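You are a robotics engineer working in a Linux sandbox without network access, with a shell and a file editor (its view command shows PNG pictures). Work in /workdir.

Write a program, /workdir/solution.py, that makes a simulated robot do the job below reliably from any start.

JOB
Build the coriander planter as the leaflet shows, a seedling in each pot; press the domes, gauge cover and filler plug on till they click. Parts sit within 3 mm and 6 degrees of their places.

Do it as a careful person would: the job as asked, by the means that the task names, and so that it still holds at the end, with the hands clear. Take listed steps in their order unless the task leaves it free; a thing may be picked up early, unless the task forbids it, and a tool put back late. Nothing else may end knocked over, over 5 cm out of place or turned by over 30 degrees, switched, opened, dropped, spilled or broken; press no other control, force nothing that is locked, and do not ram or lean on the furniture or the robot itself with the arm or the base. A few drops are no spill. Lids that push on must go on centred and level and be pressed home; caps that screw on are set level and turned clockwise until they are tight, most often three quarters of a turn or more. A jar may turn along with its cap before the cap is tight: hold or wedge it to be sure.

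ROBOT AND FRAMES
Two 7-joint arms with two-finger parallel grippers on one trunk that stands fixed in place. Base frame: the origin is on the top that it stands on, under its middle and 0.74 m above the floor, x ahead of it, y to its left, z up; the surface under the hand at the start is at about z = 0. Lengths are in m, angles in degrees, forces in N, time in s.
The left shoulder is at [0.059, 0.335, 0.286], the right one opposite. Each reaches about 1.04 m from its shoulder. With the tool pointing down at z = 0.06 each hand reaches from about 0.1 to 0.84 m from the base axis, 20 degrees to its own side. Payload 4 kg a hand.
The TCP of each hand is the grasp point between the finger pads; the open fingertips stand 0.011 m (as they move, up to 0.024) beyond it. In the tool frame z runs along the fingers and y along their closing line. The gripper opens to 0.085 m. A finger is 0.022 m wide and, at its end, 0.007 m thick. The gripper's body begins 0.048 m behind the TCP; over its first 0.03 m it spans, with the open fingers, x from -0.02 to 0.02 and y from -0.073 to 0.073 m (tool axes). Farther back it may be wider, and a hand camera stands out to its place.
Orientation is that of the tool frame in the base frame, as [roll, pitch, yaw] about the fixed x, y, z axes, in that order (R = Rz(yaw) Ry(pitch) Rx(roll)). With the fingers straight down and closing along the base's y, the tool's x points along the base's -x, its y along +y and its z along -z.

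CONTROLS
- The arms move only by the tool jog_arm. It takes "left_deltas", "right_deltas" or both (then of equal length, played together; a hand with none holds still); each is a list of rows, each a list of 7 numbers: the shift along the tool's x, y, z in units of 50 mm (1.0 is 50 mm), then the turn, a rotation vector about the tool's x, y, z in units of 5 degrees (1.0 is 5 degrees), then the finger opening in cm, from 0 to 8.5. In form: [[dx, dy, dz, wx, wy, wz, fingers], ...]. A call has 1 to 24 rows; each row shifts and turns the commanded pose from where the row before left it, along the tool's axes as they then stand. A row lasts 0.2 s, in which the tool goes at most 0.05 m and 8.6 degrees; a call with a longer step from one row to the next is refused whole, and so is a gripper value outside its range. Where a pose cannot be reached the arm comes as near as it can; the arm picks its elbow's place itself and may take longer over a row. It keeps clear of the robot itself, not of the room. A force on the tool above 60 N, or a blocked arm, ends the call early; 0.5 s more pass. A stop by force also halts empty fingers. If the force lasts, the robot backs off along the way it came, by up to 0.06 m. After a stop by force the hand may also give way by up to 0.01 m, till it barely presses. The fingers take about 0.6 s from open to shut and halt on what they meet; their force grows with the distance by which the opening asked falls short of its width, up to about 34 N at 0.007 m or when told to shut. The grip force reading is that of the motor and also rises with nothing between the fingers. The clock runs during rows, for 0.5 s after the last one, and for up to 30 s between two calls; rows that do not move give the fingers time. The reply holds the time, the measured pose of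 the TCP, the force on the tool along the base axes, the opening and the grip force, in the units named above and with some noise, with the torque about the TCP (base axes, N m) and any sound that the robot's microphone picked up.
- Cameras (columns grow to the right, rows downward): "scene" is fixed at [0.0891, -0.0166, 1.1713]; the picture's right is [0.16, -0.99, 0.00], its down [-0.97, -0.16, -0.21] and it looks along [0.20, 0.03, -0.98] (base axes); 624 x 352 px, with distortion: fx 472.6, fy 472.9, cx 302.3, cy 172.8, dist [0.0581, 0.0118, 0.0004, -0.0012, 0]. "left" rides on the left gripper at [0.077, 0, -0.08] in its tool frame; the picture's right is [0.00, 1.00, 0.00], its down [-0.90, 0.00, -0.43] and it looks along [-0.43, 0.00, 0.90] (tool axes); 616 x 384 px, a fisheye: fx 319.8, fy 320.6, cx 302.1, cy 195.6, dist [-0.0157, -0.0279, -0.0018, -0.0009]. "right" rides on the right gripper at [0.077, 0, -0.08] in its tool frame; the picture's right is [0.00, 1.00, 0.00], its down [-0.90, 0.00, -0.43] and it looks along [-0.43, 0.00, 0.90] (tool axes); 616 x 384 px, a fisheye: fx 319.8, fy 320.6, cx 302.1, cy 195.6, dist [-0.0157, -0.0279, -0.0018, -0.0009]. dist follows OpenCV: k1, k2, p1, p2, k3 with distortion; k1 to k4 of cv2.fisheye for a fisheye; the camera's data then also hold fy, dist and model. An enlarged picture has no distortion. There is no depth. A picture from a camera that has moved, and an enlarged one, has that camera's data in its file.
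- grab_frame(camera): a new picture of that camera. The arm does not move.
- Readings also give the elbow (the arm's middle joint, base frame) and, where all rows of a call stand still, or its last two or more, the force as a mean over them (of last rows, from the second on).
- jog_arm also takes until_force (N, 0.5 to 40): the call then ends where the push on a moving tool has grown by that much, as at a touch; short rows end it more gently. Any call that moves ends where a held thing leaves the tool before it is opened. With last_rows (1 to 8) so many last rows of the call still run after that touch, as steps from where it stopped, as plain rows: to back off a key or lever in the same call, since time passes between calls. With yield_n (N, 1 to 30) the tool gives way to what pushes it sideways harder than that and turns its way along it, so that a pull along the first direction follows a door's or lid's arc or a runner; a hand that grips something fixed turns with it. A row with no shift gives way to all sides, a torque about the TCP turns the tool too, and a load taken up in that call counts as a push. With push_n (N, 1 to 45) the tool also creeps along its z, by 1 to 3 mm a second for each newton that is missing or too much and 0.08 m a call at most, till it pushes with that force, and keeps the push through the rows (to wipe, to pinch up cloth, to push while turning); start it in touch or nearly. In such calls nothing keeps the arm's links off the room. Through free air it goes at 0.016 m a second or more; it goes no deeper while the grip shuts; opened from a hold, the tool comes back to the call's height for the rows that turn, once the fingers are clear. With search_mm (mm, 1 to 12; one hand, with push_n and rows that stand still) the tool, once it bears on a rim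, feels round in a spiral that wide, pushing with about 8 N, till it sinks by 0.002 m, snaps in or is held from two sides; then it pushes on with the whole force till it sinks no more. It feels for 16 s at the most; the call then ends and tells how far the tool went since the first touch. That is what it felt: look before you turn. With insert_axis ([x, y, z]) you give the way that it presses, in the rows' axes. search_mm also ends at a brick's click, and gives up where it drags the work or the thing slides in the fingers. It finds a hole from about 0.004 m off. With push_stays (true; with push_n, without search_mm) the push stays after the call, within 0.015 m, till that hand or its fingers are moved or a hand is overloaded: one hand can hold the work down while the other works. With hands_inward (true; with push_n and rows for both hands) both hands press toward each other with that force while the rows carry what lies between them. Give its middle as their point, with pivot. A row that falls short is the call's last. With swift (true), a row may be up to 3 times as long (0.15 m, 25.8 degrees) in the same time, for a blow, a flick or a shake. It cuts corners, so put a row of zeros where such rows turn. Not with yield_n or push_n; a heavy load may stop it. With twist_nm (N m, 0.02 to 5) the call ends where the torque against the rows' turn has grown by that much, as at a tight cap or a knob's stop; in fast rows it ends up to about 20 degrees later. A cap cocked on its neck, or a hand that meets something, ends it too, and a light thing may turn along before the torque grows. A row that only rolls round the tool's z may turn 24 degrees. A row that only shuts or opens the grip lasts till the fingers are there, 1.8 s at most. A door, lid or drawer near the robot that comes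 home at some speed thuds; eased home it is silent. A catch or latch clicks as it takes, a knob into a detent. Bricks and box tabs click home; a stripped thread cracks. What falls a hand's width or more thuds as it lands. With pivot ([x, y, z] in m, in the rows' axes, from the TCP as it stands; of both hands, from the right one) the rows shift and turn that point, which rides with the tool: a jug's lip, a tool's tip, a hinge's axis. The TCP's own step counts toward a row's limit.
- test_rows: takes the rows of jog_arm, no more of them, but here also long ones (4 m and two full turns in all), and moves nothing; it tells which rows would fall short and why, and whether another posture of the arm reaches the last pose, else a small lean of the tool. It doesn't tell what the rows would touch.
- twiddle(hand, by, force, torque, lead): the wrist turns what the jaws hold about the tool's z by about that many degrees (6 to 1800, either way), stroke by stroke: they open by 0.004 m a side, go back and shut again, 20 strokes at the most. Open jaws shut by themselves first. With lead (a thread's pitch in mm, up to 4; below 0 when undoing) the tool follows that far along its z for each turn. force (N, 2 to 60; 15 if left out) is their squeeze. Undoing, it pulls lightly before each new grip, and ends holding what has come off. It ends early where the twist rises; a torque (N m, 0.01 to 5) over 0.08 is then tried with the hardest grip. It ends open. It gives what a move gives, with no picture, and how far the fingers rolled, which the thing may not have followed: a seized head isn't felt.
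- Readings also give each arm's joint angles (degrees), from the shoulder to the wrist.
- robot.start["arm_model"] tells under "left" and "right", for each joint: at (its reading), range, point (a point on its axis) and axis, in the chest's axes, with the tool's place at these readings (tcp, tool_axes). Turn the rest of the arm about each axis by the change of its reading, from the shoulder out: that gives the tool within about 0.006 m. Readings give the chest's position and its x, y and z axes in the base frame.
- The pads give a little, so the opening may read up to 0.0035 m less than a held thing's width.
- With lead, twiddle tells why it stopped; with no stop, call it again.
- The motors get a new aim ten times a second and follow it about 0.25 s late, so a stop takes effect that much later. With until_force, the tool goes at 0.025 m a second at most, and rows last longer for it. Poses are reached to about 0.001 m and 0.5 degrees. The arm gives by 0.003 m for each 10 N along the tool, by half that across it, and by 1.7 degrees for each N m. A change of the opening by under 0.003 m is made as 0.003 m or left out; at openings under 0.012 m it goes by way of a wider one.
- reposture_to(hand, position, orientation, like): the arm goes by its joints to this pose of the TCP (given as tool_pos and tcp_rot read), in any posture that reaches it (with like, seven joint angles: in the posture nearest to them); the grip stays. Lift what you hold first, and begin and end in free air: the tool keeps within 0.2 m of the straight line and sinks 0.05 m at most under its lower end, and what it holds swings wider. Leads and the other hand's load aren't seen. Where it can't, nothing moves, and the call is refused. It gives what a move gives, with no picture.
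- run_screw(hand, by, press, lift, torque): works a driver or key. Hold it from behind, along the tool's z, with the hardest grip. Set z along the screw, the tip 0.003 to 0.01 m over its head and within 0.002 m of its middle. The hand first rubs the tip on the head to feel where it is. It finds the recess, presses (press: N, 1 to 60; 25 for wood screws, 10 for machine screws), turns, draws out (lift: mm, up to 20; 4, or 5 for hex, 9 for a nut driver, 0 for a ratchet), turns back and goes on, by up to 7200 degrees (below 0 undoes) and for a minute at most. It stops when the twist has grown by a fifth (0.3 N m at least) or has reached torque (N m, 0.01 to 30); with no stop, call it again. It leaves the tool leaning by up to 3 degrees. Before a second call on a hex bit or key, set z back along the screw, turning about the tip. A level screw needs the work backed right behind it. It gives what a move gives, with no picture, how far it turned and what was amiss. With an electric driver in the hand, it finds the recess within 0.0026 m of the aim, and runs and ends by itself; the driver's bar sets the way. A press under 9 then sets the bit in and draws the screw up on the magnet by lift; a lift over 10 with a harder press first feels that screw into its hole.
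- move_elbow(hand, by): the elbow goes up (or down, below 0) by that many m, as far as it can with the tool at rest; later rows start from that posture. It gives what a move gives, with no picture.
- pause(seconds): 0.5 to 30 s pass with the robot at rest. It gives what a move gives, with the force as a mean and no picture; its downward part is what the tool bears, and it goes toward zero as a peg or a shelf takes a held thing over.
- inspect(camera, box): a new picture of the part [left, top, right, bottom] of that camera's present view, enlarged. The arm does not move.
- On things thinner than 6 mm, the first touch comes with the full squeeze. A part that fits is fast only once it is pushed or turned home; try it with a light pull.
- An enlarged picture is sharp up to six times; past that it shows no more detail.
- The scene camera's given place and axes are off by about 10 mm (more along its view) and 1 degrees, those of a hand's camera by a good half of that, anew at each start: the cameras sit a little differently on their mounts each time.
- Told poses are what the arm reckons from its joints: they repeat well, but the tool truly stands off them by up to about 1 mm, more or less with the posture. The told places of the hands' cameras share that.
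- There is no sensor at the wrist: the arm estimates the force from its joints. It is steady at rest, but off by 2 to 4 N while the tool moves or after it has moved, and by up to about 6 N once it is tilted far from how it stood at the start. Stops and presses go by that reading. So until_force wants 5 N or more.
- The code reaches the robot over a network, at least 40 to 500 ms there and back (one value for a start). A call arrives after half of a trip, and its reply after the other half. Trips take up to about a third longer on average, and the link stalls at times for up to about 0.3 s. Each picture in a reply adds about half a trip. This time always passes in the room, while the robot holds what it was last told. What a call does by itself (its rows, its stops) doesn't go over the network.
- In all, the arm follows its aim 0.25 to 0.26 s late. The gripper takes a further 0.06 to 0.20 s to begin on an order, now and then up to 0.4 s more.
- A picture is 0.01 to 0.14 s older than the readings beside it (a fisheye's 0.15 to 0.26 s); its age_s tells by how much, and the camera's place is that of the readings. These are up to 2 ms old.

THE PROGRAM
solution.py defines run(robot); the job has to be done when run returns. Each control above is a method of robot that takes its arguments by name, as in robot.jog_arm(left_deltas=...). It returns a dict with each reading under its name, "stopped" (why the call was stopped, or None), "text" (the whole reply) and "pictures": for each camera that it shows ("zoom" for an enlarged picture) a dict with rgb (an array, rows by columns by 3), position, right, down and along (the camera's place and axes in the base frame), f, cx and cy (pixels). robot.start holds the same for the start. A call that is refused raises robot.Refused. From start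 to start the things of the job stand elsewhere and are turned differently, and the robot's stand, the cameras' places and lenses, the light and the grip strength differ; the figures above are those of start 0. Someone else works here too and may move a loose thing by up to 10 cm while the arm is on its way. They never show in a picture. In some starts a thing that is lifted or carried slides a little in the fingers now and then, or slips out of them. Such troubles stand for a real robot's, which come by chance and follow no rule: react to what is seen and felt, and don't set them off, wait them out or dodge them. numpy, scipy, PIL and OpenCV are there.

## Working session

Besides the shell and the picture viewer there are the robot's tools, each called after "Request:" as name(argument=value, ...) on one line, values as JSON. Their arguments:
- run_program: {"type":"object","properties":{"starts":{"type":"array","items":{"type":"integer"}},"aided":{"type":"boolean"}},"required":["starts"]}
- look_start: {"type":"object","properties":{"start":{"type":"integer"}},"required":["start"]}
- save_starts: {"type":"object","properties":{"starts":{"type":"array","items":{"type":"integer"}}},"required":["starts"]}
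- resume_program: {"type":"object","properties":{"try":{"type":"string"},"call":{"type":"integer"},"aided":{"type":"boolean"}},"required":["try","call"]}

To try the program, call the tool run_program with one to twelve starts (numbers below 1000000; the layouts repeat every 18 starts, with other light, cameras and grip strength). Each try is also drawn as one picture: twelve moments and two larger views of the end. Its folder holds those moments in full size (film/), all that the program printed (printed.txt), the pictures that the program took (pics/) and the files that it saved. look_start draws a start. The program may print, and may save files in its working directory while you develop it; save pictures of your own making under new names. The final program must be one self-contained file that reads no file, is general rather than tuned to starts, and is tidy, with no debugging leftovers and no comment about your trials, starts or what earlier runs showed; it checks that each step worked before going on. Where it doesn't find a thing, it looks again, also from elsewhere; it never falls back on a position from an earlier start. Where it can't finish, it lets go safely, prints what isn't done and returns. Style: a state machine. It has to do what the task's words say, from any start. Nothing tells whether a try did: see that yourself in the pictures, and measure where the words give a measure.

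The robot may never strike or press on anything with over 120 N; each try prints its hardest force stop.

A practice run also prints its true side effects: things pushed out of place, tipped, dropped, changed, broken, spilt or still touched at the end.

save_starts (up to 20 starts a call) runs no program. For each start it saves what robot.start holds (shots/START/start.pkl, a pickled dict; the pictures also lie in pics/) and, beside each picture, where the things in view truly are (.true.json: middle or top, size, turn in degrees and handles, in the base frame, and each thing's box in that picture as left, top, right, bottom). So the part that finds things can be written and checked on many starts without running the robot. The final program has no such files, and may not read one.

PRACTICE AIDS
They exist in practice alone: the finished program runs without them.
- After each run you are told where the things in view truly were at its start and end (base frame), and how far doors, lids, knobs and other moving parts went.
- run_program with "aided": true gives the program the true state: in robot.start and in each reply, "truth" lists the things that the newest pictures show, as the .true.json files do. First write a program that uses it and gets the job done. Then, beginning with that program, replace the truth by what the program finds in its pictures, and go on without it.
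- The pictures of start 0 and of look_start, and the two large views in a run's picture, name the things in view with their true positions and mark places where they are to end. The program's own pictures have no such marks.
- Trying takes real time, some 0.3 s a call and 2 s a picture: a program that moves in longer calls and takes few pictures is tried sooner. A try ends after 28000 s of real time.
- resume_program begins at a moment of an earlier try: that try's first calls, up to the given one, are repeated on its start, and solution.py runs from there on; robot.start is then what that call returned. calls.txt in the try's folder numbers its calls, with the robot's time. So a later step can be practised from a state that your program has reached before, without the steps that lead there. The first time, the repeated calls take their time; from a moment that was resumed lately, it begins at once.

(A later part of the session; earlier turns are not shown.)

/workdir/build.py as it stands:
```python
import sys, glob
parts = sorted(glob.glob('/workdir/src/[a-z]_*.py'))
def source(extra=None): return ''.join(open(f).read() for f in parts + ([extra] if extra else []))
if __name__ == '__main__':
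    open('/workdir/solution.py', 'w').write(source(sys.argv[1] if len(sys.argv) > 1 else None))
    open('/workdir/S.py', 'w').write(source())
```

```bash
cd /workdir && cat src/g_grasp.py
```

```text
# ---------------------------------------------------------------- ways to hold a part

# In mm: the width and the fingertips' height for a hold from above; the width and the pads' height for a slanted one.
GRIPS = {WICK: (12, 21, 12, 24), FLOAT: (15, 82, 15, 85), PLUG: (29.4, 12, 29.4, 20), COVER: (29.3, 24, 29.5, 30),
         POT: (46.7, 41.2, 56, 37.6), SEEDLING: (35.4, 45, 35.4, 47), DOME: (53, 44, 53, 48)}
# The width and the pads' height for holds nearer the foot, where there is no room for the others.
LOW_GRIPS = {WICK: (12, 12), FLOAT: (15, 35), COVER: (29.8, 14), POT: (40, 13), SEEDLING: (31, 20), DOME: (53.2, 20)}
SLANTS = (180,) + tuple(side * slant for slant in (20, 35, 45, 55, 63, 90, 115, 135) for side in (1, -1))
STEEPEST = 64
REGRASP = 4


@dataclass
class Hold:
    """A tool pose that takes a part, the part's width there, and how far the fingers open for it."""
    tool: Pose
    width: float
    cost: float
    opening: float = OPEN

    def is_from_above(self, part):
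        return angle_between(self.tool.axis, -part.pose.axis) < 5


def hold_at(tip, R, width, cost):
    return Hold(Pose(tip - fingertip(width) * R[:, 2], R), width, cost)


def lifted(tool, part):
    return tool.shifted((0.09 if part.perched else 0.05) * UP)


def deck_holds(deck):
    """By the handle, or by the web between the middle holes."""
    ways = [((0, 45, 14), 0, 10, 0), ((np.mean(STATIONS[1:3]), 0, 3), 90, 21, 2), ((np.mean(STATIONS[2:]), 0, 3), 90, 21, 2.5)]
    return [hold_at(deck.pose.apply(np.array(tip) * MM), deck.pose.R @ tool_down(yaw + flip), width * MM, cost)
            for tip, yaw, width, cost in ways for flip in (0, 180)]


def can_stand(tool, width):
    """Whether a part can be stood on the table from this hold, given in the part's frame."""
    balls = carried(hand_balls(width + 0.011), tool.p, tool.R)
    return angle_between(tool.axis, -UP) < STEEPEST + 6 and (balls[:, 2] - balls[:, 3]).min() > 0.002


def holds(part, floor):
    """Ways to hold a part; the cost tells how far it then still is from being ready for its seat."""
    if not part.kind.round:
        return deck_holds(part)
    top_width, tip_height, *side_grip = np.array(GRIPS[part.kind]) * MM
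    axis = part.pose.axis
    frame = Pose(part.pose.p, turn(UP, heading_of(axis)) @ turn(EY, angle_between(axis, UP)))

    def bearings(slant, yaw=0):
        every = frame.R @ turn(UP, np.arange(0, 360, 15.0)) @ turn(EY, slant) @ tool_down(yaw)
        return [R for R in every if angle_between(R[:, 2], -UP) < STEEPEST and abs(R[2, 1]) < 0.6]

    def slanted(width, height, cost):
        found = [hold_at(frame.apply(height * UP) + PAD * R[:, 2], R, width,
                         cost + 2 * abs(R[2, 1]) + max(0, angle_between(R[:, 2], -UP) - 50, abs(slant) % 90 - 50) / 25)
                 for slant in SLANTS for R in bearings(slant)]
        return [replace(hold, cost=hold.cost + REGRASP * (1 if can_stand(frame.inverse() @ hold.tool, width) else 2))
                for hold in off_the_floor(found, part, floor)]

    sideways = slanted(*side_grip, 0) + (slanted(*np.array(LOW_GRIPS[part.kind]) * MM, 2) if is_lying(part) and part.kind in LOW_GRIPS else [])
    by_its_ends = [hold_at(part.middle + min(PAD, 0.028 - top_width / 2) * R[:, 2], R, part.kind.height, 2 * REGRASP + 1.5)
                   for R in bearings(90, 90) + bearings(90, 270) if is_lying(part) and part.kind in (WICK, *FLAT_TOPPED)]
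    return [hold_at(frame.apply(tip_height * UP), R, top_width, 0) for R in bearings(0)] + sideways + off_the_floor(by_its_ends, part, floor)


def off_the_floor(holds, part, floor):
    """Holds of one width, drawn back till the fingertips clear the floor; without those whose pads would then miss the part."""
    if not holds:
        return []
    axis, width = part.pose.axis, holds[0].width
    p, R = stacked([hold.tool for hold in holds])
    tips = np.vstack([balls[balls[:, 2] > -0.01] for balls in (hand_balls(width), hand_balls(min(OPEN, width + 0.016)))])
    back = -unit(R[..., 2] - np.outer(R[..., 2] @ axis, axis)) if is_lying(part) else np.tile(UP, (len(holds), 1))
    lifts = np.zeros((len(holds), 1))
    for _ in range(4):
        lifts[:, 0] += np.maximum(0.0017 - clearance(floor, carried(tips, p + lifts * back, R)), 0) / np.maximum(back[:, 2], 0.3)
    return [replace(hold, tool=hold.tool.shifted(lift * way)) for hold, lift, way in zip(holds, lifts, back)
            if lift < PAD * np.abs(way @ hold.tool.R[:, ::2]).sum() - 0.0035]


def hand_room(tools, width, opening, solids, floor, load=None):
    """For each tool pose, the least room round the hand on its way in and as it shuts; negative where the floor is in the way."""
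    p, R = stacked(tools)
    opened = hand_balls(opening)
    balls = np.vstack([hand_balls(width), opened] + [opened - (0, 0, back, 0) for back in (0.012, 0.03, 0.055)])
    balls = carried(balls, p, R)
    return np.where(clearance(floor, balls) > 0.0003, clearance(solids, balls), -1)


def clear_holds(part, solids, floor, least=0.0015):
    """The holds for which there is room, each with the fingers' opening that suits it best."""
    clear, every = [], holds(part, floor)
    for width in {hold.width for hold in every}:
        group = [hold for hold in every if hold.width == width]
        plays = np.minimum([0.008, 0.005, 0.003], (OPEN - width) / 2)
        rooms = np.array([hand_room([hold.tool for hold in group], width, width + 2 * play, solids, floor) for play in plays])
        margins = np.minimum(rooms, plays[:, None])
        for hold, margin, room in zip(group, margins.T, rooms.T):
            best = margin.argmax()
            if margin[best] > least:
                crowding = (0.008 - margin[best]) * 200 + max(0, 0.02 - room[best]) * 25
                clear.append(Hold(hold.tool, width, hold.cost + crowding, width + 2 * plays[best]))
    return clear


def free_spots(scene, radius, giver, takers, count=8):
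    """Level spots of that radius where one arm can leave a part for any of the takers, each with a cost."""
    low, high = scene.table_top()
    spots = grid(np.maximum(low + 0.1, (0.15, -1)), high - 0.1, 0.02, scene.ground).reshape(-1, 3)
    ring = spots[:, None] + radius * heading(np.arange(0, 360, 30))
    spots = spots[(np.ptp(scene.ground(ring), axis=1) < MM) & (spots[:, 2] < 0.014)]
    handy = {arm: arm.reaches_down(spots + 0.04 * UP) & (np.linalg.norm(spots - arm.chain.shoulder, axis=1) > 0.4) for arm in (giver, *takers)}
    balls = np.stack([np.c_[spots + UP * height, np.zeros(len(spots))] for height in (0.01, 0.04, 0.08)], 1)
    room = clearance(scene.standing(), balls, 0.09)
    way = np.linalg.norm(spots - (giver.pose.p + scene.carrier().pose.p) / 2, axis=1)
    cost = (0.09 - room) * 40 + way * 2 + 1.5 * ~handy[giver] + 0.5 * ~handy[takers[0]]
    cost[(room < max(radius, 0.035)) | ~np.any([handy[arm] for arm in takers], 0)] = np.inf
    chosen = []
    while len(chosen) < count and np.isfinite(cost.min()):
        chosen.append((spots[cost.argmin()], cost.min()))
        cost[np.linalg.norm(spots - chosen[-1][0], axis=1) < 0.06] = np.inf
    return chosen


def set_down_bearing(load, width):
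    """How a held part is best set down: its turn with the tool's yaw at zero, and the height of its middle."""
    kind, tool = load.kind, tool_down(0)
    axis = tool @ load.pose.axis
    pitch, height = LYING[kind]
    if can_stand(load.pose.inverse(), width):
        goal, height = UP, kind.height / 2
    elif angle_between(axis, UP) < pitch + STEEPEST:
        goal = turn(UP, heading_of(axis)) @ turn(EY, pitch) @ UP
    else:
        goal, height = -UP, kind.height / 2
    return righting(axis, goal) @ tool @ load.pose.R, height


def uprighting_tools(part):
    """Tool poses that take a lying part so that it can be stood up."""
    width, height = np.array(GRIPS[part.kind][2:]) * MM
    frame = turn(UP, heading_of(part.pose.axis)) @ turn(EY, LYING[part.kind][0] - 45)
    return [hold_at(part.pose.apply(height * UP), frame @ tool_down(yaw), width, 0).tool for yaw in (0, 180)]
```

```bash
cd /workdir && cat src/h_job.py
```

```text
# ---------------------------------------------------------------- the job

State = Enum("State", "SURVEY CHOOSE SEARCH APPROACH GRASP RESET CARRY INSERT PRESS VERIFY RECOVER DONE")

HOVER = 0.07
HOPELESS = 16
MOST_SETBACKS, MOST_TRIES, MOST_SWEEPS = 40, 16, 3
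SURVEY_SPOTS = ((0.12, 0.40), (-0.11, 0.42), (-0.16, 0.14), (0.10, 0.14))


class Job:
    """The state machine: each state is a method that returns the next state."""

    def __init__(self, robot):
        self.scene = Scene()
        self.arms = [Arm(robot, hand, self.scene) for hand in HANDS]
        self.arms[0].other, self.arms[1].other = self.arms[::-1]
        self.arm, self.seat, self.part, self.views = self.arms[0], None, None, []
        self.taken, self.last_seen, self.sweep = None, {}, []
        self.setbacks, self.sweeps, self.misses, self.tries = 0, 0, 0, dict.fromkeys(self.scene.seats, 0)

    def run(self):
        state = State.SURVEY
        while state is not State.DONE:
            try:
                state = getattr(self, state.name.lower())()
            except Setback as setback:
                self.setbacks += 1
                print(f"{state.name.lower()}: {setback}")
                state = State.RECOVER if self.setbacks < MOST_SETBACKS else State.DONE
        self.finish()

    def use(self, arm):
        self.arm = arm.other
        arm.other.park()
        self.arm = arm

    # Getting to know the table.

    def survey(self):
        views = []
        for arm in self.arms:
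            self.use(arm)
            self.calibrate(arm)
            for x, y in SURVEY_SPOTS:
                views.append(arm.look_at(self.scene.board.pose.apply((x, y * arm.side, 0)), 0.44, (0, 12, 24)))
        take_stock(self.scene, views, *self.scene.table_top())
        self.seat = self.next_seat()
        return State.CHOOSE

    def calibrate(self, arm):
        """Finds board, leaflet, tank and deck, and from several views of them how the hand's camera sits."""
        scene, aside = self.scene, 0.03 * self.setbacks * heading(130 * self.setbacks)
        views = [arm.look_at(np.array([0.36, y * arm.side, 0]) + aside, 0.44, (0, 12)) for y in (0.2, -0.03)]
        for x, z, yaw in ((0.38, 0.2, 100), (0.36, 0.28, 180), (0.38, 0.22, 260)):
            arm.go_to_any([(0, [Pose(np.array([x, -0.04, z]) + aside, tool_down(yaw - 40 * arm.side))], None)], OPEN)
            views.append(arm.snap())
        if scene.board is None:
            tank, deck = calibrate(arm, views, [find_fixture(kind, views, np.array([0.36, 0]), 0.25, 0.012) for kind in (TANK, DECK)])
            board = find_board(views, [tank, deck])
            scene.board, scene.leaflet, scene.seats[0].part, scene.loose = board, find_leaflet(views, board), tank, [deck]
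        else:
            calibrate(arm, views, [find_again(thing, views, [], 0.5) for thing in (scene.seats[0].part, scene.loose[0])])

    def look(self, point, distance, sides, without):
        """Looks at a point from one side or two."""
        self.views = []
        for leans in ((15, 30), (0, 15, 30))[-sides:]:
            self.views.append(self.arm.look_at(point, distance, leans, without, self.views))

    def look_round(self, point, sides=2):
        """Takes stock of what lies round a point."""
        point = point * (1, 1, 0) + UP * (self.scene.ground(point[None])[0] + 0.01)
        aimed_at = [part for part in self.scene.loose if np.linalg.norm((part.middle - point)[:2]) < 0.015]
        self.look(point, 0.3, sides, aimed_at)
        low, high = self.scene.table_top()
        take_stock(self.scene, self.views, np.maximum(point[:2] - 0.14, low), np.minimum(point[:2] + 0.14, high), aimed_at)

    def find_planter(self):
        """Looks for the planter afresh; True if it has moved."""
        scene, carrier = self.scene, self.scene.carrier()
        self.look(carrier.middle, 0.34, 2, scene.fitted())
        found = find_again(carrier, self.views, scene.standing(scene.fitted()), 0.7)
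        moved = apart(found.pose, carrier.pose)[0] > 0.002
        scene.move_planter(found.pose @ carrier.pose.inverse())
        return moved

    def search(self):
        """Looks over the table spot by spot, beginning where such a part was last seen."""
        if not self.sweep:
            self.sweeps += 1
            if self.sweeps > MOST_SWEEPS:
                return State.DONE
            low, high = self.scene.table_top()
            spots = grid(low + 0.04 * (self.sweeps + 1), high - 0.03, 0.18, lambda spots: 0).reshape(-1, 3)
            hint = self.last_seen.get(self.seat.kind, self.scene.board.middle)
            self.sweep = [hint] + sorted(spots, key=lambda spot: np.linalg.norm(spot - hint) + 0.6 * (spot[1] * hint[1] < 0))
        spot = self.sweep.pop(0)
        self.use(self.arms[int(spot[1] < 0)])
        self.look_round(spot, min(self.sweeps, 2))
        return State.CHOOSE

    # Picking a part.

    def choose(self):
        """Picks the part for the next seat; but first one that has strayed onto the planter, or else one that is in its way."""
        scene, seat = self.scene, self.next_seat()
        if seat is None:
            return State.DONE
        if seat is not self.seat:
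            self.seat, self.sweep, self.sweeps = seat, [], 0
        parts = [part for part in scene.loose if part.kind is seat.kind]
        if not parts:
            return State.SEARCH
        self.tries[seat] += 1
        if self.tries[seat] > MOST_TRIES:
            return State.DONE
        strays = [part for part in scene.loose if near([bounds(scene.carrier())], part.middle, 0.03) and scene.is_over_planter(part.middle)]
        neighbours = [other for other in scene.loose if other not in parts and any(near(other.solids(), part.middle, 0.09) for part in parts)]
        neighbours = [other for other in neighbours if other.kind.round]
        best = self.easiest(strays) or self.easiest(parts, HOPELESS) or self.easiest(neighbours, HOPELESS) or self.easiest(parts)
        if best is None:
            self.use(self.arms[int(parts[0].middle[1] < 0)])
            self.look_round(parts[0].middle)
            raise Setback(f"no {seat.kind.name} can be taken")
        arm, self.part = best
        self.use(arm)
        return State.APPROACH

    def next_seat(self):
        return next((seat for seat in self.scene.seats if seat.part is None), None)

    def options(self, part):
        """Each arm's ways to take the part, as (cost, stops, hold)."""
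        clear = clear_holds(part, self.scene.standing([part]) + self.arm.guard + self.arm.other.guard, self.scene.floor())
        handover = {arm: REGRASP * (not self.serves(arm)) for arm in self.arms}
        stops = [[backed_off(hold.tool, HOVER), hold.tool, lifted(hold.tool, part)] for hold in clear]
        return {arm: [(hold.cost + cost * hold.is_from_above(part), way, hold) for hold, way in zip(clear, stops)]
                for arm, cost in handover.items()}

    def serves(self, arm):
        """Whether the arm reaches the present seat."""
        kind = self.seat.kind
        height = GRIPS[kind][1] + 20 if kind.round else 35
        return arm.reaches_down(self.seat.pose(height).p)[0]

    def easiest(self, parts, limit=np.inf):
        """The arm and the part that go best together, at a cost under the limit; or None."""
        choices = []
        for part in parts:
            for arm, options in self.options(part).items():
                if options:
                    costs = arm.costs(options, OPEN, self.scene.solids() + arm.other.guard)
                    across = max(0, -arm.side * part.middle[1]) * 5
                    choices.append((costs.min() + across + 0.3 * (arm is not self.arm) + 10 * max(0, SURE - part.belief), arm, part))
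        choices = [choice for choice in choices if choice[0] < limit]
        return min(choices, key=lambda choice: choice[0])[1:] if choices else None

    def approach(self):
        """Looks at the part from nearby, as it may have been moved."""
        kind, expected = self.part.kind, self.part.middle
        self.last_seen[kind] = expected
        if kind is DECK:
            self.find_planter()
            self.look(expected, 0.38, 2, [self.part])
            self.part.pose = find_again(self.part, self.views, self.scene.standing([self.part])).pose
            return State.GRASP
        self.look_round(expected)
        found = [part for part in self.scene.loose if part.kind is kind and np.linalg.norm(part.middle - expected) < 0.025]
        if not found:
            return State.CHOOSE
        self.part = found[0]
        return State.GRASP

    def grasp(self):
        arm, part, scene = self.arm, self.part, self.scene
        options = self.options(part)[arm]
        best = arm.first_reachable(options, OPEN)
        if best is None:
            arm.shunned += [stops[0] for _, stops, _ in options] * 3
            raise Setback(f"the {arm.hand} arm finds no way to the {part.kind.name}")
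        route, stops, hold = best
        arm.shunned.append(stops[0])
        arm.travel(route, OPEN)
        hold = self.aim(hold)
        arm.opening = hold.opening
        arm.line(backed_off(hold.tool, HOVER - 0.015))
        if not arm.would_reach(hold.tool):
            raise Setback(f"the {part.kind.name} is out of reach this way")
        if not arm.feel(hold.tool, 0.005, 9) or apart(arm.pose, hold.tool)[0] > 0.003:
            raise Setback(f"the hand met something on its way to the {part.kind.name}")
        arm.fingers(0)
        if not -0.003 - 0.08 * hold.width < arm.gap - hold.width < 0.004:
            scene.mirages.append(part)
            raise Setback(f"the fingers missed the {part.kind.name}")
        scene.loose.remove(part)
        arm.shunned.pop()
        self.taken = part.kind
        arm.take(part, hold)
        arm.line(lifted(arm.pose, part), 0.012)
        ready = part.kind is self.seat.kind and hold.is_from_above(part) and self.serves(arm)
        return State.CARRY if ready else State.RESET

    def aim(self, planned):
        """The hold nearest to the planned one, after a last look at the part."""
        arm, part, scene = self.arm, self.part, self.scene
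        view, solids = arm.snap(part.points()), scene.solids([part])
        fit = fit_resting(part, self.views + [view], scene.ground, solids)
        fit, = refine([Guess(fit, Pose(fit.middle, np.eye(3)), (1.5, 1.5, 0.7, 0, 0, 0))], [view], (3, 2, 1.2), solids)
        share, amount = support(fit, [view], solids)
        if fit.belief < LIKELY - 0.1 or (share < 0.2 and amount > 0.3):
            scene.mirages.append(part)
            self.look_round(part.middle)
            raise Setback(f"the {part.kind.name} is not where it was seen")
        part.pose = fit.pose
        alike = [(cost + apart(hold.tool, planned.tool)[1] / 2, stops, hold) for cost, stops, hold in self.options(part)[arm]
                 if apart(hold.tool, planned.tool)[1] < 25]
        for _, stops, hold in sorted(alike, key=lambda option: option[0]):
            if arm.can_go_on(arm.q, [arm.pose] + stops, arm.obstacles()):
                return hold
        raise Setback(f"there is no room to take the {part.kind.name} this way")

    # Bringing it somewhere.

    def placings(self, goals, hover):
        """Options for putting the held part at any of the (cost, pose) goals with room to let go."""
        arm = self.arm
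        tools = [goal @ arm.load.pose.inverse() for _, goal in goals]
        rooms = hand_room(tools, arm.hold.width, arm.hold.width + 0.008, self.scene.standing() + arm.guard + arm.other.guard, self.scene.floor())
        return [(cost + max(0, 0.012 - room) * 120, [tool.shifted(hover * UP), tool, backed_off(tool, HOVER)], goal)
                for (cost, goal), tool, room in zip(goals, tools, rooms) if room > 0.0005]

    def reset(self):
        """Stands the part on a free spot, or lays it there, so that it can be taken again in a better way."""
        arm, scene, kind = self.arm, self.scene, self.arm.load.kind
        _, goal = arm.go_to_any(self.placings(self.free_places(), 0.05))
        arm.measure_load(arm.snap(arm.held().points()))
        arm.feel(arm.tool_for(goal.shifted(0.008 * UP)), 0.005, 7)
        arm.feel(arm.tool_for(goal.shifted(-0.004 * UP)), MM, 5)
        if arm.held().pose.p[2] > goal.p[2] + 0.009:
            arm.shunned.append(arm.tool_for(goal.shifted(0.05 * UP)))
            self.lift_clear()
            self.look_round(goal.p)
            raise Setback(f"the spot for the {kind.name} is not free")
        scene.loose.append(Thing(kind, goal, 1.0))
        self.taken = None
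        arm.let_go(HOVER)
        return State.CHOOSE

    def free_places(self):
        """Poses in which to set the held part down, each with a cost."""
        arm, scene, kind = self.arm, self.scene, self.arm.load.kind
        if kind is DECK:
            return [(0, self.part.pose)]
        R, height = set_down_bearing(arm.load, arm.hold.width)
        takers = [one for one in (arm, arm.other) if self.serves(one) or kind is not self.seat.kind] or self.arms
        spots = free_spots(scene, 0.01 + (GRIPS[kind][2] * MM if abs(R[2, 2]) > 0.8 else kind.height) / 2, arm, takers)
        goals = [(cost, posed(kind, spot + height * UP, turn(UP, yaw) @ R).pose) for spot, cost in spots for yaw in range(0, 360, 20)]
        if goals and is_lying(Thing(kind, goals[0][1])):
            tools, width = [tool for _, goal in goals for tool in uprighting_tools(Thing(kind, goal))], GRIPS[kind][2] * MM
            options = [(0, [backed_off(tool, HOVER), tool], None) for tool in tools]
            later = np.min([one.costs(options, OPEN, scene.solids()) + (one is not arm) for one in self.arms], 0)
            later[hand_room(tools, width, width + 0.016, scene.standing(), []) < 0.008] = np.inf
            goals = [(cost + min(more, 2 * REGRASP), goal) for (cost, goal), more in zip(goals, later.reshape(-1, 2).min(1))]
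        return goals

    def carry(self):
        """Brings the part over its seat."""
        arm, seat, scene = self.arm, self.seat, self.scene
        goals = []
        for yaw in range(0, 360, 15) if seat.kind.round else [0]:
            goal = seat.pose(max(seat.aim, 0)) @ Pose(np.zeros(3), turn(UP, yaw))
            eye = (goal.shifted(seat.entry * MM * UP) @ arm.load.pose.inverse() @ arm.mount).p
            ring = seat.pose(seat.entry + 2).apply(circle(0, 0, 0, 20, 12))
            goals.append((2 * hidden(scene.standing(), ring, eye).mean(), goal))
        arm.go_to_any(self.placings(goals, (seat.free + 30) * MM))
        if seat.kind.round and self.locate_seat(arm.snap()) < 0.2:
            if self.find_planter():
                return State.CARRY
            arm.go_to_any(self.placings(goals, (seat.free + 30) * MM))
        arm.measure_load(arm.snap(arm.held().points()))
        if not arm.feel(arm.tool_for(seat.pose(seat.free + 12)), 0.005, 8):
            self.lift_clear()
            self.look_round(seat.pose().p)
            raise Setback(f"something is in the way of the {seat.kind.name}")
        self.misses = 0
        return State.INSERT

    def locate_seat(self, view):
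        """Corrects the planter's pose, and that of the pot that takes the part, from a view; returns the belief in it."""
        scene, host = self.scene, self.seat.host.part
        carrier, held = scene.carrier(), self.arm.held().solids()
        solids = scene.standing([carrier, scene.seats[0].part]) + held
        fit, = refine([Guess(carrier, carrier.pose, (3, 3, 0.3, 0.1, 0.1, 0.7))], [view], (5, 3, 1.5, 1), solids)
        belief = support(fit, [view], solids)[0]
        if belief > 0.2:
            scene.move_planter(fit.pose @ carrier.pose.inverse())
        if host.kind.round:
            solids = scene.standing([host]) + held
            host.pose = refine([Guess(host, host.pose, (1, 1, 0.5, 0.3, 0.3, 0))], [view], (2, 1.2, 0.8), solids)[0].pose
        return belief

    def height(self):
        """How far the held part is above its seat, in mm."""
        return self.seat.pose().local(self.arm.held().pose.p)[2] / MM

    def insert(self):
        """Lines the part up by sight and lowers it by feel."""
        arm, seat = self.arm, self.seat
        arm.clicked = False
        if abs(self.height() - seat.entry - 10) > 3:
            arm.feel(arm.tool_for(seat.pose(seat.entry + 10)), 0.005, 7)
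        view = arm.snap()
        self.locate_seat(view)
        arm.measure_load(view, self.scene.standing(), SLIDES + SHOVES * bool(self.misses))
        if angle_between(arm.load.pose.axis, -UP) > 9:
            raise Setback(f"the {seat.kind.name} sits askew in the fingers")
        arm.feel(arm.tool_for(seat.pose(seat.entry + 3)), 0.003, 7)
        if arm.feel(arm.tool_for(seat.pose(seat.aim)), 0.0015 if seat.entry < 20 else 0.003, 6) and self.height() < -3.5:
            return self.try_again("does not land")
        if self.height() > seat.jam:
            arm.push(12, 5, search_mm=4)
        if self.height() > seat.jam:
            return self.try_again("does not go in")
        return State.PRESS if seat.clicks else self.release()

    def press(self):
        for force in (28, 40):
            self.arm.push(force, 12)
            if self.arm.clicked:
                return self.release()
        return self.try_again("does not click")

    def try_again(self, trouble):
        self.misses += 1
        if self.misses > 2:
            raise Setback(f"the {self.seat.kind.name} {trouble}")
        self.arm.line(self.arm.pose.shifted(UP * max(self.seat.entry + 10 - self.height(), 4) * MM), 0.005)
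        return State.INSERT

    def release(self):
        self.seat.part = Thing(self.seat.kind, self.seat.pose())
        self.arm.let_go(HOVER)
        return State.VERIFY

    # Checking, and putting things right.

    def is_home(self, seat, views):
        part = seat.part
        solids = self.scene.standing([part] + [seat.host.part] * (part.kind is DECK))
        fit, = refine([Guess(part, part.pose, (2, 2, 2, 2, 2, 0 if part.kind.round else 1))], views, (4, 2, 1.2), solids)
        seen = support(fit, views, solids)[0] > 0.3 or (part.kind is SEEDLING and any(is_planted(seat.host.part, view) for view in views))
        off = np.abs(seat.pose().local(fit.pose.p)) / MM
        return seen and (off < (3.5, 3.5, 3)).all() and angle_between(fit.pose.axis, UP) < 6

    def verify(self):
        seat, scene = self.seat, self.scene
        if not (self.is_home(seat, [self.arm.snap()]) or self.arm.clicked):
            self.look(seat.part.middle, 0.24, 2, [seat.part])
            if not self.is_home(seat, self.views):
                seat.part = None
                raise Setback(f"the {seat.kind.name} is not home")
        self.taken = None
        if not scene.wanted(seat.kind):
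            scene.loose = [other for other in scene.loose if other.kind is not seat.kind]
        return State.CHOOSE

    def lift_clear(self):
        arm = self.arm
        arm.jog(between(arm.pose, arm.pose.shifted(UP * np.clip(0.27 - arm.pose.p[2], 0.001, 0.09)), 0.015, 5))

    def recover(self):
        """Frees the hand, and looks for a part that has got away."""
        arm, scene = self.arm, self.scene
        if arm.load:
            self.lift_clear()
            return State.RESET
        if arm.pose.p[2] < 0.25:
            arm.fingers(min(OPEN, arm.gap + 0.012))
            arm.jog(between(arm.pose, backed_off(arm.pose, 0.05), 0.015, 5))
        if self.seat is None and not scene.seats[1].part:
            return State.SURVEY
        if self.taken and self.seat.part is None:
            kind, self.taken, self.sweep = self.taken, None, []
            self.look_for_lost(kind, arm.pose.p)
        return State.VERIFY if self.taken else State.CHOOSE

    def look_for_lost(self, kind, point):
        """Looks for a part that has left the fingers about here: in its seat, and lying about."""
        scene, seat = self.scene, self.seat
        self.last_seen[kind] = point
        at_seat = kind is seat.kind and np.linalg.norm((point - seat.pose().p)[:2]) < 0.08
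        if kind is DECK:
            scene.loose.append(Thing(DECK, seat.pose() if at_seat else self.part.pose, 1.0))
            return
        if at_seat:
            self.look(seat.pose(kind.height / MM / 2).p, 0.24, 2, [])
            perched = find_perched(seat, self.views, scene)
            if perched:
                scene.loose.append(perched)
                return
        self.look_round(point)

    def finish(self):
        """Sets down what is still held, lifts both hands clear and tells what is not done."""
        for arm in self.arms:
            with suppress(Setback):
                if arm.load:
                    arm.feel(arm.pose.shifted(-UP * arm.pose.p[2]), 0.005, 6)
                    arm.let_go(HOVER)
            with suppress(Setback):
                arm.park()
        left = [seat.kind.name for seat in self.scene.seats if seat.part is None]
        print("Not fitted: " + ", ".join(left) if left else "The planter is built.")


def run(robot):
    Job(robot).run()
```

```bash
cd /workdir && cat x_debug.py lg.sh ed.py ld.py rp.py sv.py t40.py t39.py; ls
```

```text
# ---- debugging hooks
import time, pickle, traceback, sys as _sys
_LOG = open('log.txt', 'w')
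_T0 = time.process_time(); _N = [0]; _J = []
def log(*a):
    j = _J[0] if _J else None
    print(f"[{max(x.reply['time_s'] for x in j.arms) if j else 0:6.1f} c{_N[0]} cpu{time.process_time()-_T0:.0f}]", *a, file=_LOG, flush=True)
def mm(v): return np.round(np.asarray(v)*1000, 1).tolist()
def desc(t): return f"{t.kind.name}@{np.round(t.middle*1000).astype(int).tolist()} ax{np.round(t.pose.axis,2).tolist()} b{t.belief:.2f}"
class _Robot:
    def __init__(s, r): s.r = r; s.start = r.start; s.Refused = r.Refused; s.pics = []
    def __getattr__(s, name):
        def call(**kw):
            _N[0] += 1
            try: rep = getattr(s.r, name)(**kw)
            except s.Refused as e:
                _N[0] -= 1; log('REFUSED', name, str(e)[:500], {k: np.round(v, 3).tolist() for k, v in kw.items() if k in ('like', 'position', 'orientation')}, [a.q.tolist() for a in _J[0].arms]); raise
            opts = {k: v for k, v in kw.items() if not k.endswith('deltas') and k not in ('like','position','orientation','box','camera')}
            h = 'left' if 'left_deltas' in kw else 'right' if 'right_deltas' in kw else kw.get('hand')
            if name == 'inspect': s.pics.append(_N[0])
            extra = [l for l in rep['text'].split('\n') if not l.startswith(('head pan', 'hardest press', 'stops so far', 'left_', 'right_', 'time_s', 'chest', 'Picture', 'pictures', 'left joints', 'right joints'))] if name != 'inspect' else ''
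            extra = [l.replace('the force on the tool changed by as much as was asked', 'touch').split('; the commanded pose')[0] for l in extra]
            if h and h+'_tool_pos' in rep and (opts or rep['stopped'] or extra or np.linalg.norm(rep[h+'_contact_force']) > 7 or _STATE[0] in ('INSERT', 'PRESS')):
                log('   ', name, opts, mm(rep[h+'_tool_pos']), 'F', rep[h+'_contact_force'], 'gap', rep[h+'_finger_gap'], ' | '.join(extra)[:400])
            elif name == 'test_rows' and 'fall short' in rep['text']: log('   ', rep['text'][:300])
            return rep
        return call
def overlay(view, things, name, solids=()):
    im = np.clip((view.image[:, :, ::-1]-10)*max(1, 110/view.image.mean()), 0, 255).astype(np.uint8).copy()
    for k, t in enumerate(things):
        P = t.pose.apply(outline(t.kind, t.pose.local(view.camera.p), 100 if t.kind.round else 300)[0])
        for u, v in view.project(P[~hidden(view.blockers+list(solids), P, view.camera.p)]):
            if abs(u) < 3000 and abs(v) < 3000: cv2.circle(im, (int(u*8), int(v*8)), 7, [(0,0,255),(255,0,255),(0,255,255)][k%3], -1, cv2.LINE_AA, 3)
    cv2.imwrite(f'o{_N[0]:03d}_{name}.jpg', im, [cv2.IMWRITE_JPEG_QUALITY, 88])
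def _wrap(cls, name, after=None, before=None):
    f = getattr(cls, name)
    def g(self, *a, **k):
        if before: before(self, *a)
        try: r = f(self, *a, **k)
        except Setback as e:
            if name in [s.name.lower() for s in State] and not hasattr(e, 'told'): log('SETBACK', name, e); e.told = 1
            raise
        if after: after(self, r, *a)
        return r
    setattr(cls, name, g)
_STATE = ['']
for _s in State:
    if hasattr(Job, _s.name.lower()): _wrap(Job, _s.name.lower(), before=lambda j, n=_s.name: _STATE.__setitem__(0, n) or log(n, j.arm.hand, (desc(j.part) if n in ('APPROACH','GRASP') else '')))
def _scene(j): return dict(leaflet=(j.scene.leaflet.pose.p, j.scene.leaflet.pose.R), board=(j.scene.board.pose.p, j.scene.board.pose.R), fitted=[(s.part.pose.p, s.part.pose.R) if s.part else None for s in j.scene.seats],
    loose=[(t.kind.name, t.pose.p, t.pose.R, t.belief) for t in j.scene.loose], cor={a.hand: a.correction for a in j.arms}, q={a.hand: a.q for a in j.arms})
def _dump(j): pickle.dump(_scene(j), open(f'scene{_N[0]:03d}.pkl', 'wb'))
_wrap(Job, 'survey', lambda j, r: (_dump(j), log('\n  '.join(desc(t) for t in [j.scene.board, j.scene.leaflet, j.scene.seats[0].part]+sorted(j.scene.loose, key=lambda t: t.kind.name)), [(mm(a.correction[:3]), np.degrees(a.correction[3:]).round(2).tolist()) for a in j.arms])))
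_wrap(Job, 'look_round', lambda j, r, *a: overlay(j.views[0], [t for t in j.scene.loose if j.views[0].frames(t.middle)], 'look'))
_wrap(Job, 'grasp', lambda j, r: j.arm.load and log('    held', desc(j.part), 'gap', mm(j.arm.gap), 'w', mm(j.arm.hold.width), 'open', mm(j.arm.hold.opening), f'cost {j.arm.hold.cost:.1f} tilt {angle_between(j.arm.pose.axis,-UP):.0f} slant {angle_between(j.arm.load.pose.axis,-UP):.0f}', 'foot', mm(j.arm.load.pose.p), 'ax', j.arm.load.pose.axis.round(3)))
_SUP = []
_support = support
def support(t, views, solids=()):
    r = _support(t, views, solids); _SUP.append((t, r)); del _SUP[:-70]; return r
def _inhand(a, r, v, *x):
    j = _J[0]; n = 1 if a.load.belief > SURE and _SUP[-1][1][0] == a.load.belief else len(x[1] if len(x)>1 else SLIDES)
    log('    in hand foot', mm(a.load.pose.p), 'ax', a.load.pose.axis.round(3), f'b{a.load.belief:.2f}', ' '.join(f'{s[1][0]*100:.0f}' for s in _SUP[-n:][:5]) if n > 1 else '')
    overlay(v, [a.held()]+([j.seat.host.part] if j.seat and j.seat.host.part else []), 'hand')
_wrap(Arm, 'measure_load', _inhand)
_wrap(Job, 'aim', lambda j, r, *a: log('    aim', desc(j.part), f'shift {mm(_SUP[-1][0].pose.p-_SUP[-2][0].pose.p)} all {_SUP[-2][1][0]:.2f} close {_SUP[-1][1][0]:.2f}/{_SUP[-1][1][1]:.1f}'))
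_wrap(Job, 'locate_seat', lambda j, r, *a: log('    seat', mm(j.seat.pose().p), f'yaw {heading_of(j.scene.carrier().pose.R[:,0]):.2f} b{r:.2f}'))
_wrap(Arm, 'let_go', before=lambda a, *x: log('    let go', mm(a.held().pose.p), 'rel seat', mm(_J[0].seat.pose().local(a.held().pose.p)), 'clicked' if a.clicked else ''))
def _home(j, r, seat, views):
    t, b = _SUP[-1]; log('    check', t.kind.name, mm(seat.pose().local(t.pose.p)), f'tilt {angle_between(t.pose.axis,UP):.1f} b{b[0]:.2f}/{b[1]:.1f}', 'ok' if r else 'BAD')
    overlay(views[0], [t], 'check')
_wrap(Job, 'is_home', _home)
_wrap(Job, 'try_again', before=lambda j, t: log('AGAIN', t, f'{j.height():.1f}'))
_follow = Arm.follow
def _fol(a, poses):
    if poses: q = a.chain.follow(a.q, poses)[0][-1]
    try: _follow(a, poses)
    finally:
        if poses:
            e0, e1 = a.chain.forward(q)[3][3], a.chain.forward(a.q)[3][3]
            room = clearance(a.scene.walls(), a.link_balls(a.q), 0.3)
            if np.linalg.norm(e0-e1) > 0.02 or room < 0.012: log('    elbow off', mm(e1-e0), 'room', mm(room), a.q.tolist())
Arm.follow = _fol
_META = []
def _snap(a, v, *x):
    _META.append(dict(call=_N[0], hand=a.hand, pose=(a.pose.p, a.pose.R), gap=a.gap, q={b.hand: b.q for b in (a, a.other)}, cor=a.correction.copy(), state=_STATE[0],
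        load=a.load and (a.load.kind.name, a.load.pose.p, a.load.pose.R), scene=a.scene.board and _scene(_J[0]), seat=_J[0].seat and a.scene.seats.index(_J[0].seat)))
    pickle.dump(_META, open('views.pkl', 'wb'))
_wrap(Arm, 'snap', _snap)
MOST_SETBACKS, MOST_SWEEPS = 10, 1
_wrap(Arm, 'fingers', lambda a, r, o: o == 0 and log('    shut', mm(a.gap), a.reply[a.hand+'_gripper_force']))
def run(robot):
    pickle.dump(dict(robot.start), open('start.pkl', 'wb'))
    j = Job(_Robot(robot)); _J.append(j)
    try: j.run()
    except Exception: log(traceback.format_exc()); print(traceback.format_exc()[-600:])
    log('END setbacks', j.setbacks)
#!/bin/bash
# lg.sh run from to
awk -v a=${2:-0} -v b=${3:-9999} '{ if (match($0,/ c[0-9]+ cpu/)) c=substr($0,RSTART+2,RLENGTH-6)+0; if (c>=a && c<=b) print }' runs/$1/log.txt | sed -E 's/^\[ *[0-9.]+ (c[0-9]+) cpu[0-9]+\]/\1/; s/jog_arm //; s/\(right hand\)|\(left hand\)//; s/  +/ /g' | cut -c1-${W:-200}
def sub(p, *pairs):
    s=open(p).read()
    for a,b in pairs:
        assert a in s, (p,a)
        s=s.replace(a,b)
    open(p,'w').write(s)
"""Loads the zoom pictures of a run as views."""
import json, glob, pickle, os, time, cv2, numpy as np
from S import *
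import fake
from mont import mont
def load_run(run, hands=None, upto=None):
    n = int(run.split('start')[1]); robot = fake.Fake(n % 18)
    job = Job(robot); arms = {a.hand: a for a in job.arms}
    meta = pickle.load(open(f'runs/{run}/views.pkl','rb')) if os.path.exists(f'runs/{run}/views.pkl') else None
    views = []
    for i, f in enumerate(sorted(glob.glob(f'runs/{run}/pics/*zoom.json'))[:upto]):
        d = json.load(open(f)); d['rgb'] = cv2.imread(f[:-4]+'png')[:, :, ::-1]
        if meta:
            if i >= len(meta): break
            m = meta[i]
            for h in HANDS: arms[h].q = m['q'][h]; arms[h].pose = arms[h].chain.pose(m['q'][h])
            a = arms[m['hand']]; a.pose = Pose(*m['pose']); gap = m['gap']
            extra = [s.grown(0.008) for s in a.links()[:3] + a.other.body()]
        else:
            a = arms[hands(i)]; a.pose = camera_pose(d) @ a.mount.inverse(); gap = 0.085; extra = []; m = {}
        v = View(d, a, [s.moved(a.pose).grown(0.002) for s in finger_solids(gap)] + extra); v.rgb = d['rgb']; v.meta = m; v.file = f
        views.append(v)
    return job, arms, views
from ov import draw
"""Restores a job on the kinematic robot from a snap of a run."""
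import pickle, numpy as np, S, fake
from S import *
KINDS={k.name:k for k in list(LYING)+[DECK]}
def restore(run, call):
    n=int(run.split('start')[1]); start=pickle.load(open(f'runs/{run}/start.pkl','rb')); robot=fake.Fake(start); j=Job(robot)
    m=[m for m in pickle.load(open(f'runs/{run}/views.pkl','rb')) if m['call']<=call][-1]; d=m['scene']
    j.scene.board=Thing(BOARD,Pose(*d['board']))
    j.scene.leaflet=Thing(LEAFLET,Pose(*d['leaflet']) if 'leaflet' in d else Pose(*d['board'])@Pose(np.array([0.195,0.005,0]),np.eye(3)))
    for s,f in zip(j.scene.seats,d['fitted']): s.part=f and Thing(s.kind,Pose(*f))
    j.scene.loose=[Thing(KINDS[k],Pose(p,R),b) for k,p,R,b in d['loose']]
    for a in j.arms: robot.q[a.hand]=np.array(m['q'][a.hand]); a.correction=d['cor'][a.hand]
    robot.gap[m['hand']]=m['gap']
    for a in j.arms: a.read(robot.reply())
    j.arm=j.arms[HANDS.index(m['hand'])]; j.seat=j.scene.seats[m['seat']]
    return j,robot,m
"""Offline survey of a run."""
from ld import *
import S
def survey_of(run):
    job,arms,views=load_run(run,upto=18)
    d=pickle.load(open(sorted(glob.glob(f'runs/{run}/scene*.pkl'))[0],'rb')); sc=job.scene
    for h in HANDS: arms[h].correction=d['cor'][h]
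    sc.board=Thing(BOARD,Pose(*d['board'])); sc.leaflet=find_leaflet(views[:5],sc.board); sc.seats[0].part=Thing(TANK,Pose(*d['fitted'][0]))
    sc.loose=[Thing(DECK,Pose(p,R),b) for n,p,R,b in d['loose'] if n=='deck']
    return job,sc,views
def desc(t): return f"{t.kind.name}@{np.round(t.middle*1000).astype(int).tolist()} ax{np.round(t.pose.axis,2).tolist()} b{t.belief:.2f}"
from ld import *
from rp import restore
import sys
run,a,b=sys.argv[1],int(sys.argv[2]),int(sys.argv[3])
job,arms,views=load_run(run)
V=[v for v in views if a<=v.meta['call']<=b]; print([v.meta['call'] for v in V])
j,robot,m=restore(run,V[0].meta['call']); sc=j.scene
for h in HANDS: arms[h].correction=m['scene']['cor'][h]
thing=sc.carrier(); solids=sc.standing(sc.fitted())
ways = [Pose(np.zeros(3), np.eye(3))] + [Pose(2 * about * MM * EX, turn(UP, 180)) for about in (0, np.mean(STATIONS))]
ims=[]
for way in ways:
    f=refine([level_guess(Thing(thing.kind, thing.pose @ way))], V, (20, 12, 7, 4, 2, 1.5), solids)[0]
    print(f.pose.p.round(4),heading_of(f.pose.R[:,0]),support(f,V,solids))
    for v in V:
        e=find_edges(v,f,3*MM,solids)
        im=np.clip(v.image[:,:,::-1]-10,0,255).astype(np.uint8).copy()
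        hit=(np.abs(e.offset) < max(0.7 * MM * e.scale, 1.2)) * np.clip(e.strength / 0.03 - 0.5, 0, 1)* np.where(np.isnan(e.colour), 1, np.clip(0.25 + e.colour * 4, 0, 1))
        for (u,w),h in zip(v.project(f.pose.apply(e.points)),hit): cv2.circle(im,(int(u),int(w)),3,(0,int(255*h),int(255*(1-h))),-1)
        ims.append(im)
mont(ims,'tmp/a.jpg',3 if len(V)!=2 else 2,600)
from sv import *
import sys
for run in sys.argv[1:]:
    job,sc,views=survey_of(run); t=time.time()
    take_stock(sc,views[5:9]+views[14:18],*sc.table_top())
    print(run,f'{time.time()-t:.0f}s',' | '.join(k.name+' '+' '.join(f'{p.belief:.2f}'+('L' if is_lying(p) else '')+(str(np.round(p.middle*1000).astype(int).tolist()) if p.belief<0.6 else '') for p in sc.loose if p.kind is k) for k in LYING),flush=True)
S.py
S_old1.py
build.py
cal1.py
cal5.pkl
crop.py
dims.py
dome_stats.py
dome_stats2.py
e1.py
e2.py
e3.py
ed.py
explore1.py
fake.py
ih.py
inhand.py
kin0.py
ld.py
lg.sh
lib0.py
m1.py
m2.py
m3.py
m4.py
mont.py
off.py
ov.py
pics
plan_test.py
room.py
rp.py
runs
scenes
shots
slips.py
solution.py
src
src_old1
src_old2
src_old3
src_old4
start0
sv.py
t1.py
t10.py
t11.py
t12.py
t13.py
t14.py
t15.py
t16.py
t17.py
t18.py
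t19.py
t2.py
t20.py
t21.py
t22.py
t23.py
t24.py
t25.py
t26.py
t27.py
t28.py
t3.py
t30.py
t31.py
t32.py
t33.py
t34.py
t35.py
t36.py
t37.py
t38.py
t39.py
t4.py
t40.py
t41.py
t42.py
t5.py
t6.py
t7.py
t8.py
t9.py
tmp
top.py
x_debug.py
x_probe.py
x_short.txt
x_survey.py
```

```bash
cd /workdir && cp -r src src_old5 && export OMP_NUM_THREADS=1 && python3 build.py x_debug.py && timeout 300 python3 t40.py 021_start70 129 132; cat t41.py; cat t42.py
```

```text
[130, 132]
[0.2904 0.0183 0.0121] -89.67653186459101 (np.float64(0.41768105139718925), 2.36)
[0.2904 0.014  0.0121] 90.32369295165643 (np.float64(0.29329483428373954), 2.41)
[0.2901 0.0686 0.0121] 90.33194258073708 (np.float64(0.4432644676200477), 2.29)
from ld import *
from rp import restore
import sys
run,a,b=sys.argv[1],int(sys.argv[2]),int(sys.argv[3])
job,arms,views=load_run(run)
V=[v for v in views if a<=v.meta['call']<=b]; print([v.meta['call'] for v in V])
j,robot,m=restore(run,V[0].meta['call']); sc=j.scene
for h in HANDS: arms[h].correction=m['scene']['cor'][h]
f=sc.carrier(); print(f.pose.p, heading_of(f.pose.R[:,0]))
ims=[]
for v in V:
    im=cv2.resize(v.rgb[:,:,::-1],None,fx=5,fy=5,interpolation=cv2.INTER_CUBIC); im=np.clip(im*1.5,0,255).astype(np.uint8)
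    P=f.pose.apply(outline(TANK,f.pose.local(v.camera.p),400)[0])
    for u,w in v.project(P): cv2.circle(im,(int(u*5+2),int(w*5+2)),1,(0,0,255),-1)
    for c in [(170,55,66),(170,-55,66),(-170,55,66),(-170,-55,66)]:
        u,w=(v.project(f.pose.apply(np.array(c)*MM))*5).astype(int)
        ims.append(np.pad(im,((200,200),(200,200),(0,0)))[max(w,0):max(w,0)+400,max(u,0):max(u,0)+400])
mont([i for i in ims if i.shape[:2]==(400,400)],'tmp/a.jpg',4,450)
from ld import *
from rp import restore
import sys
ims=[]
for run in sys.argv[1:]:
    job,arms,views=load_run(run,upto=30)
    d=pickle.load(open(sorted(glob.glob(f'runs/{run}/scene*.pkl'))[0],'rb'))
    for h in HANDS: arms[h].correction=d['cor'][h]
    T=Pose(*d['fitted'][0])
    V=[v for v in views if v.meta['state']=='INSERT'][:2]+views[2:4]
    for v in V:
        t=Pose(*v.meta['scene']['fitted'][0]) if v.meta['scene'] else T
        X,Y=np.meshgrid(np.arange(-180,180,0.25),np.arange(-65,65,0.25))
        P=t.apply(np.dstack([X,Y,0*X+66.7])*MM); im=sample(v.rgb[:,:,::-1].copy(),v.project(P))
        im=np.clip(im*1.3,0,255).astype(np.uint8)
        for x,y in ((169.7,54.7),(165,50)):
            for u in np.arange(-x,x,4):
                for s in (1,-1): cv2.circle(im,(int((u+180)*4),int((s*y+65)*4)),1,(0,0,255),-1)
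            for w in np.arange(-y,y,4):
                for s in (1,-1): cv2.circle(im,(int((s*x+180)*4),int((w+65)*4)),1,(0,0,255),-1)
        ims.append(im)
cv2.imwrite('tmp/a.jpg',np.vstack(ims[:4]))
```

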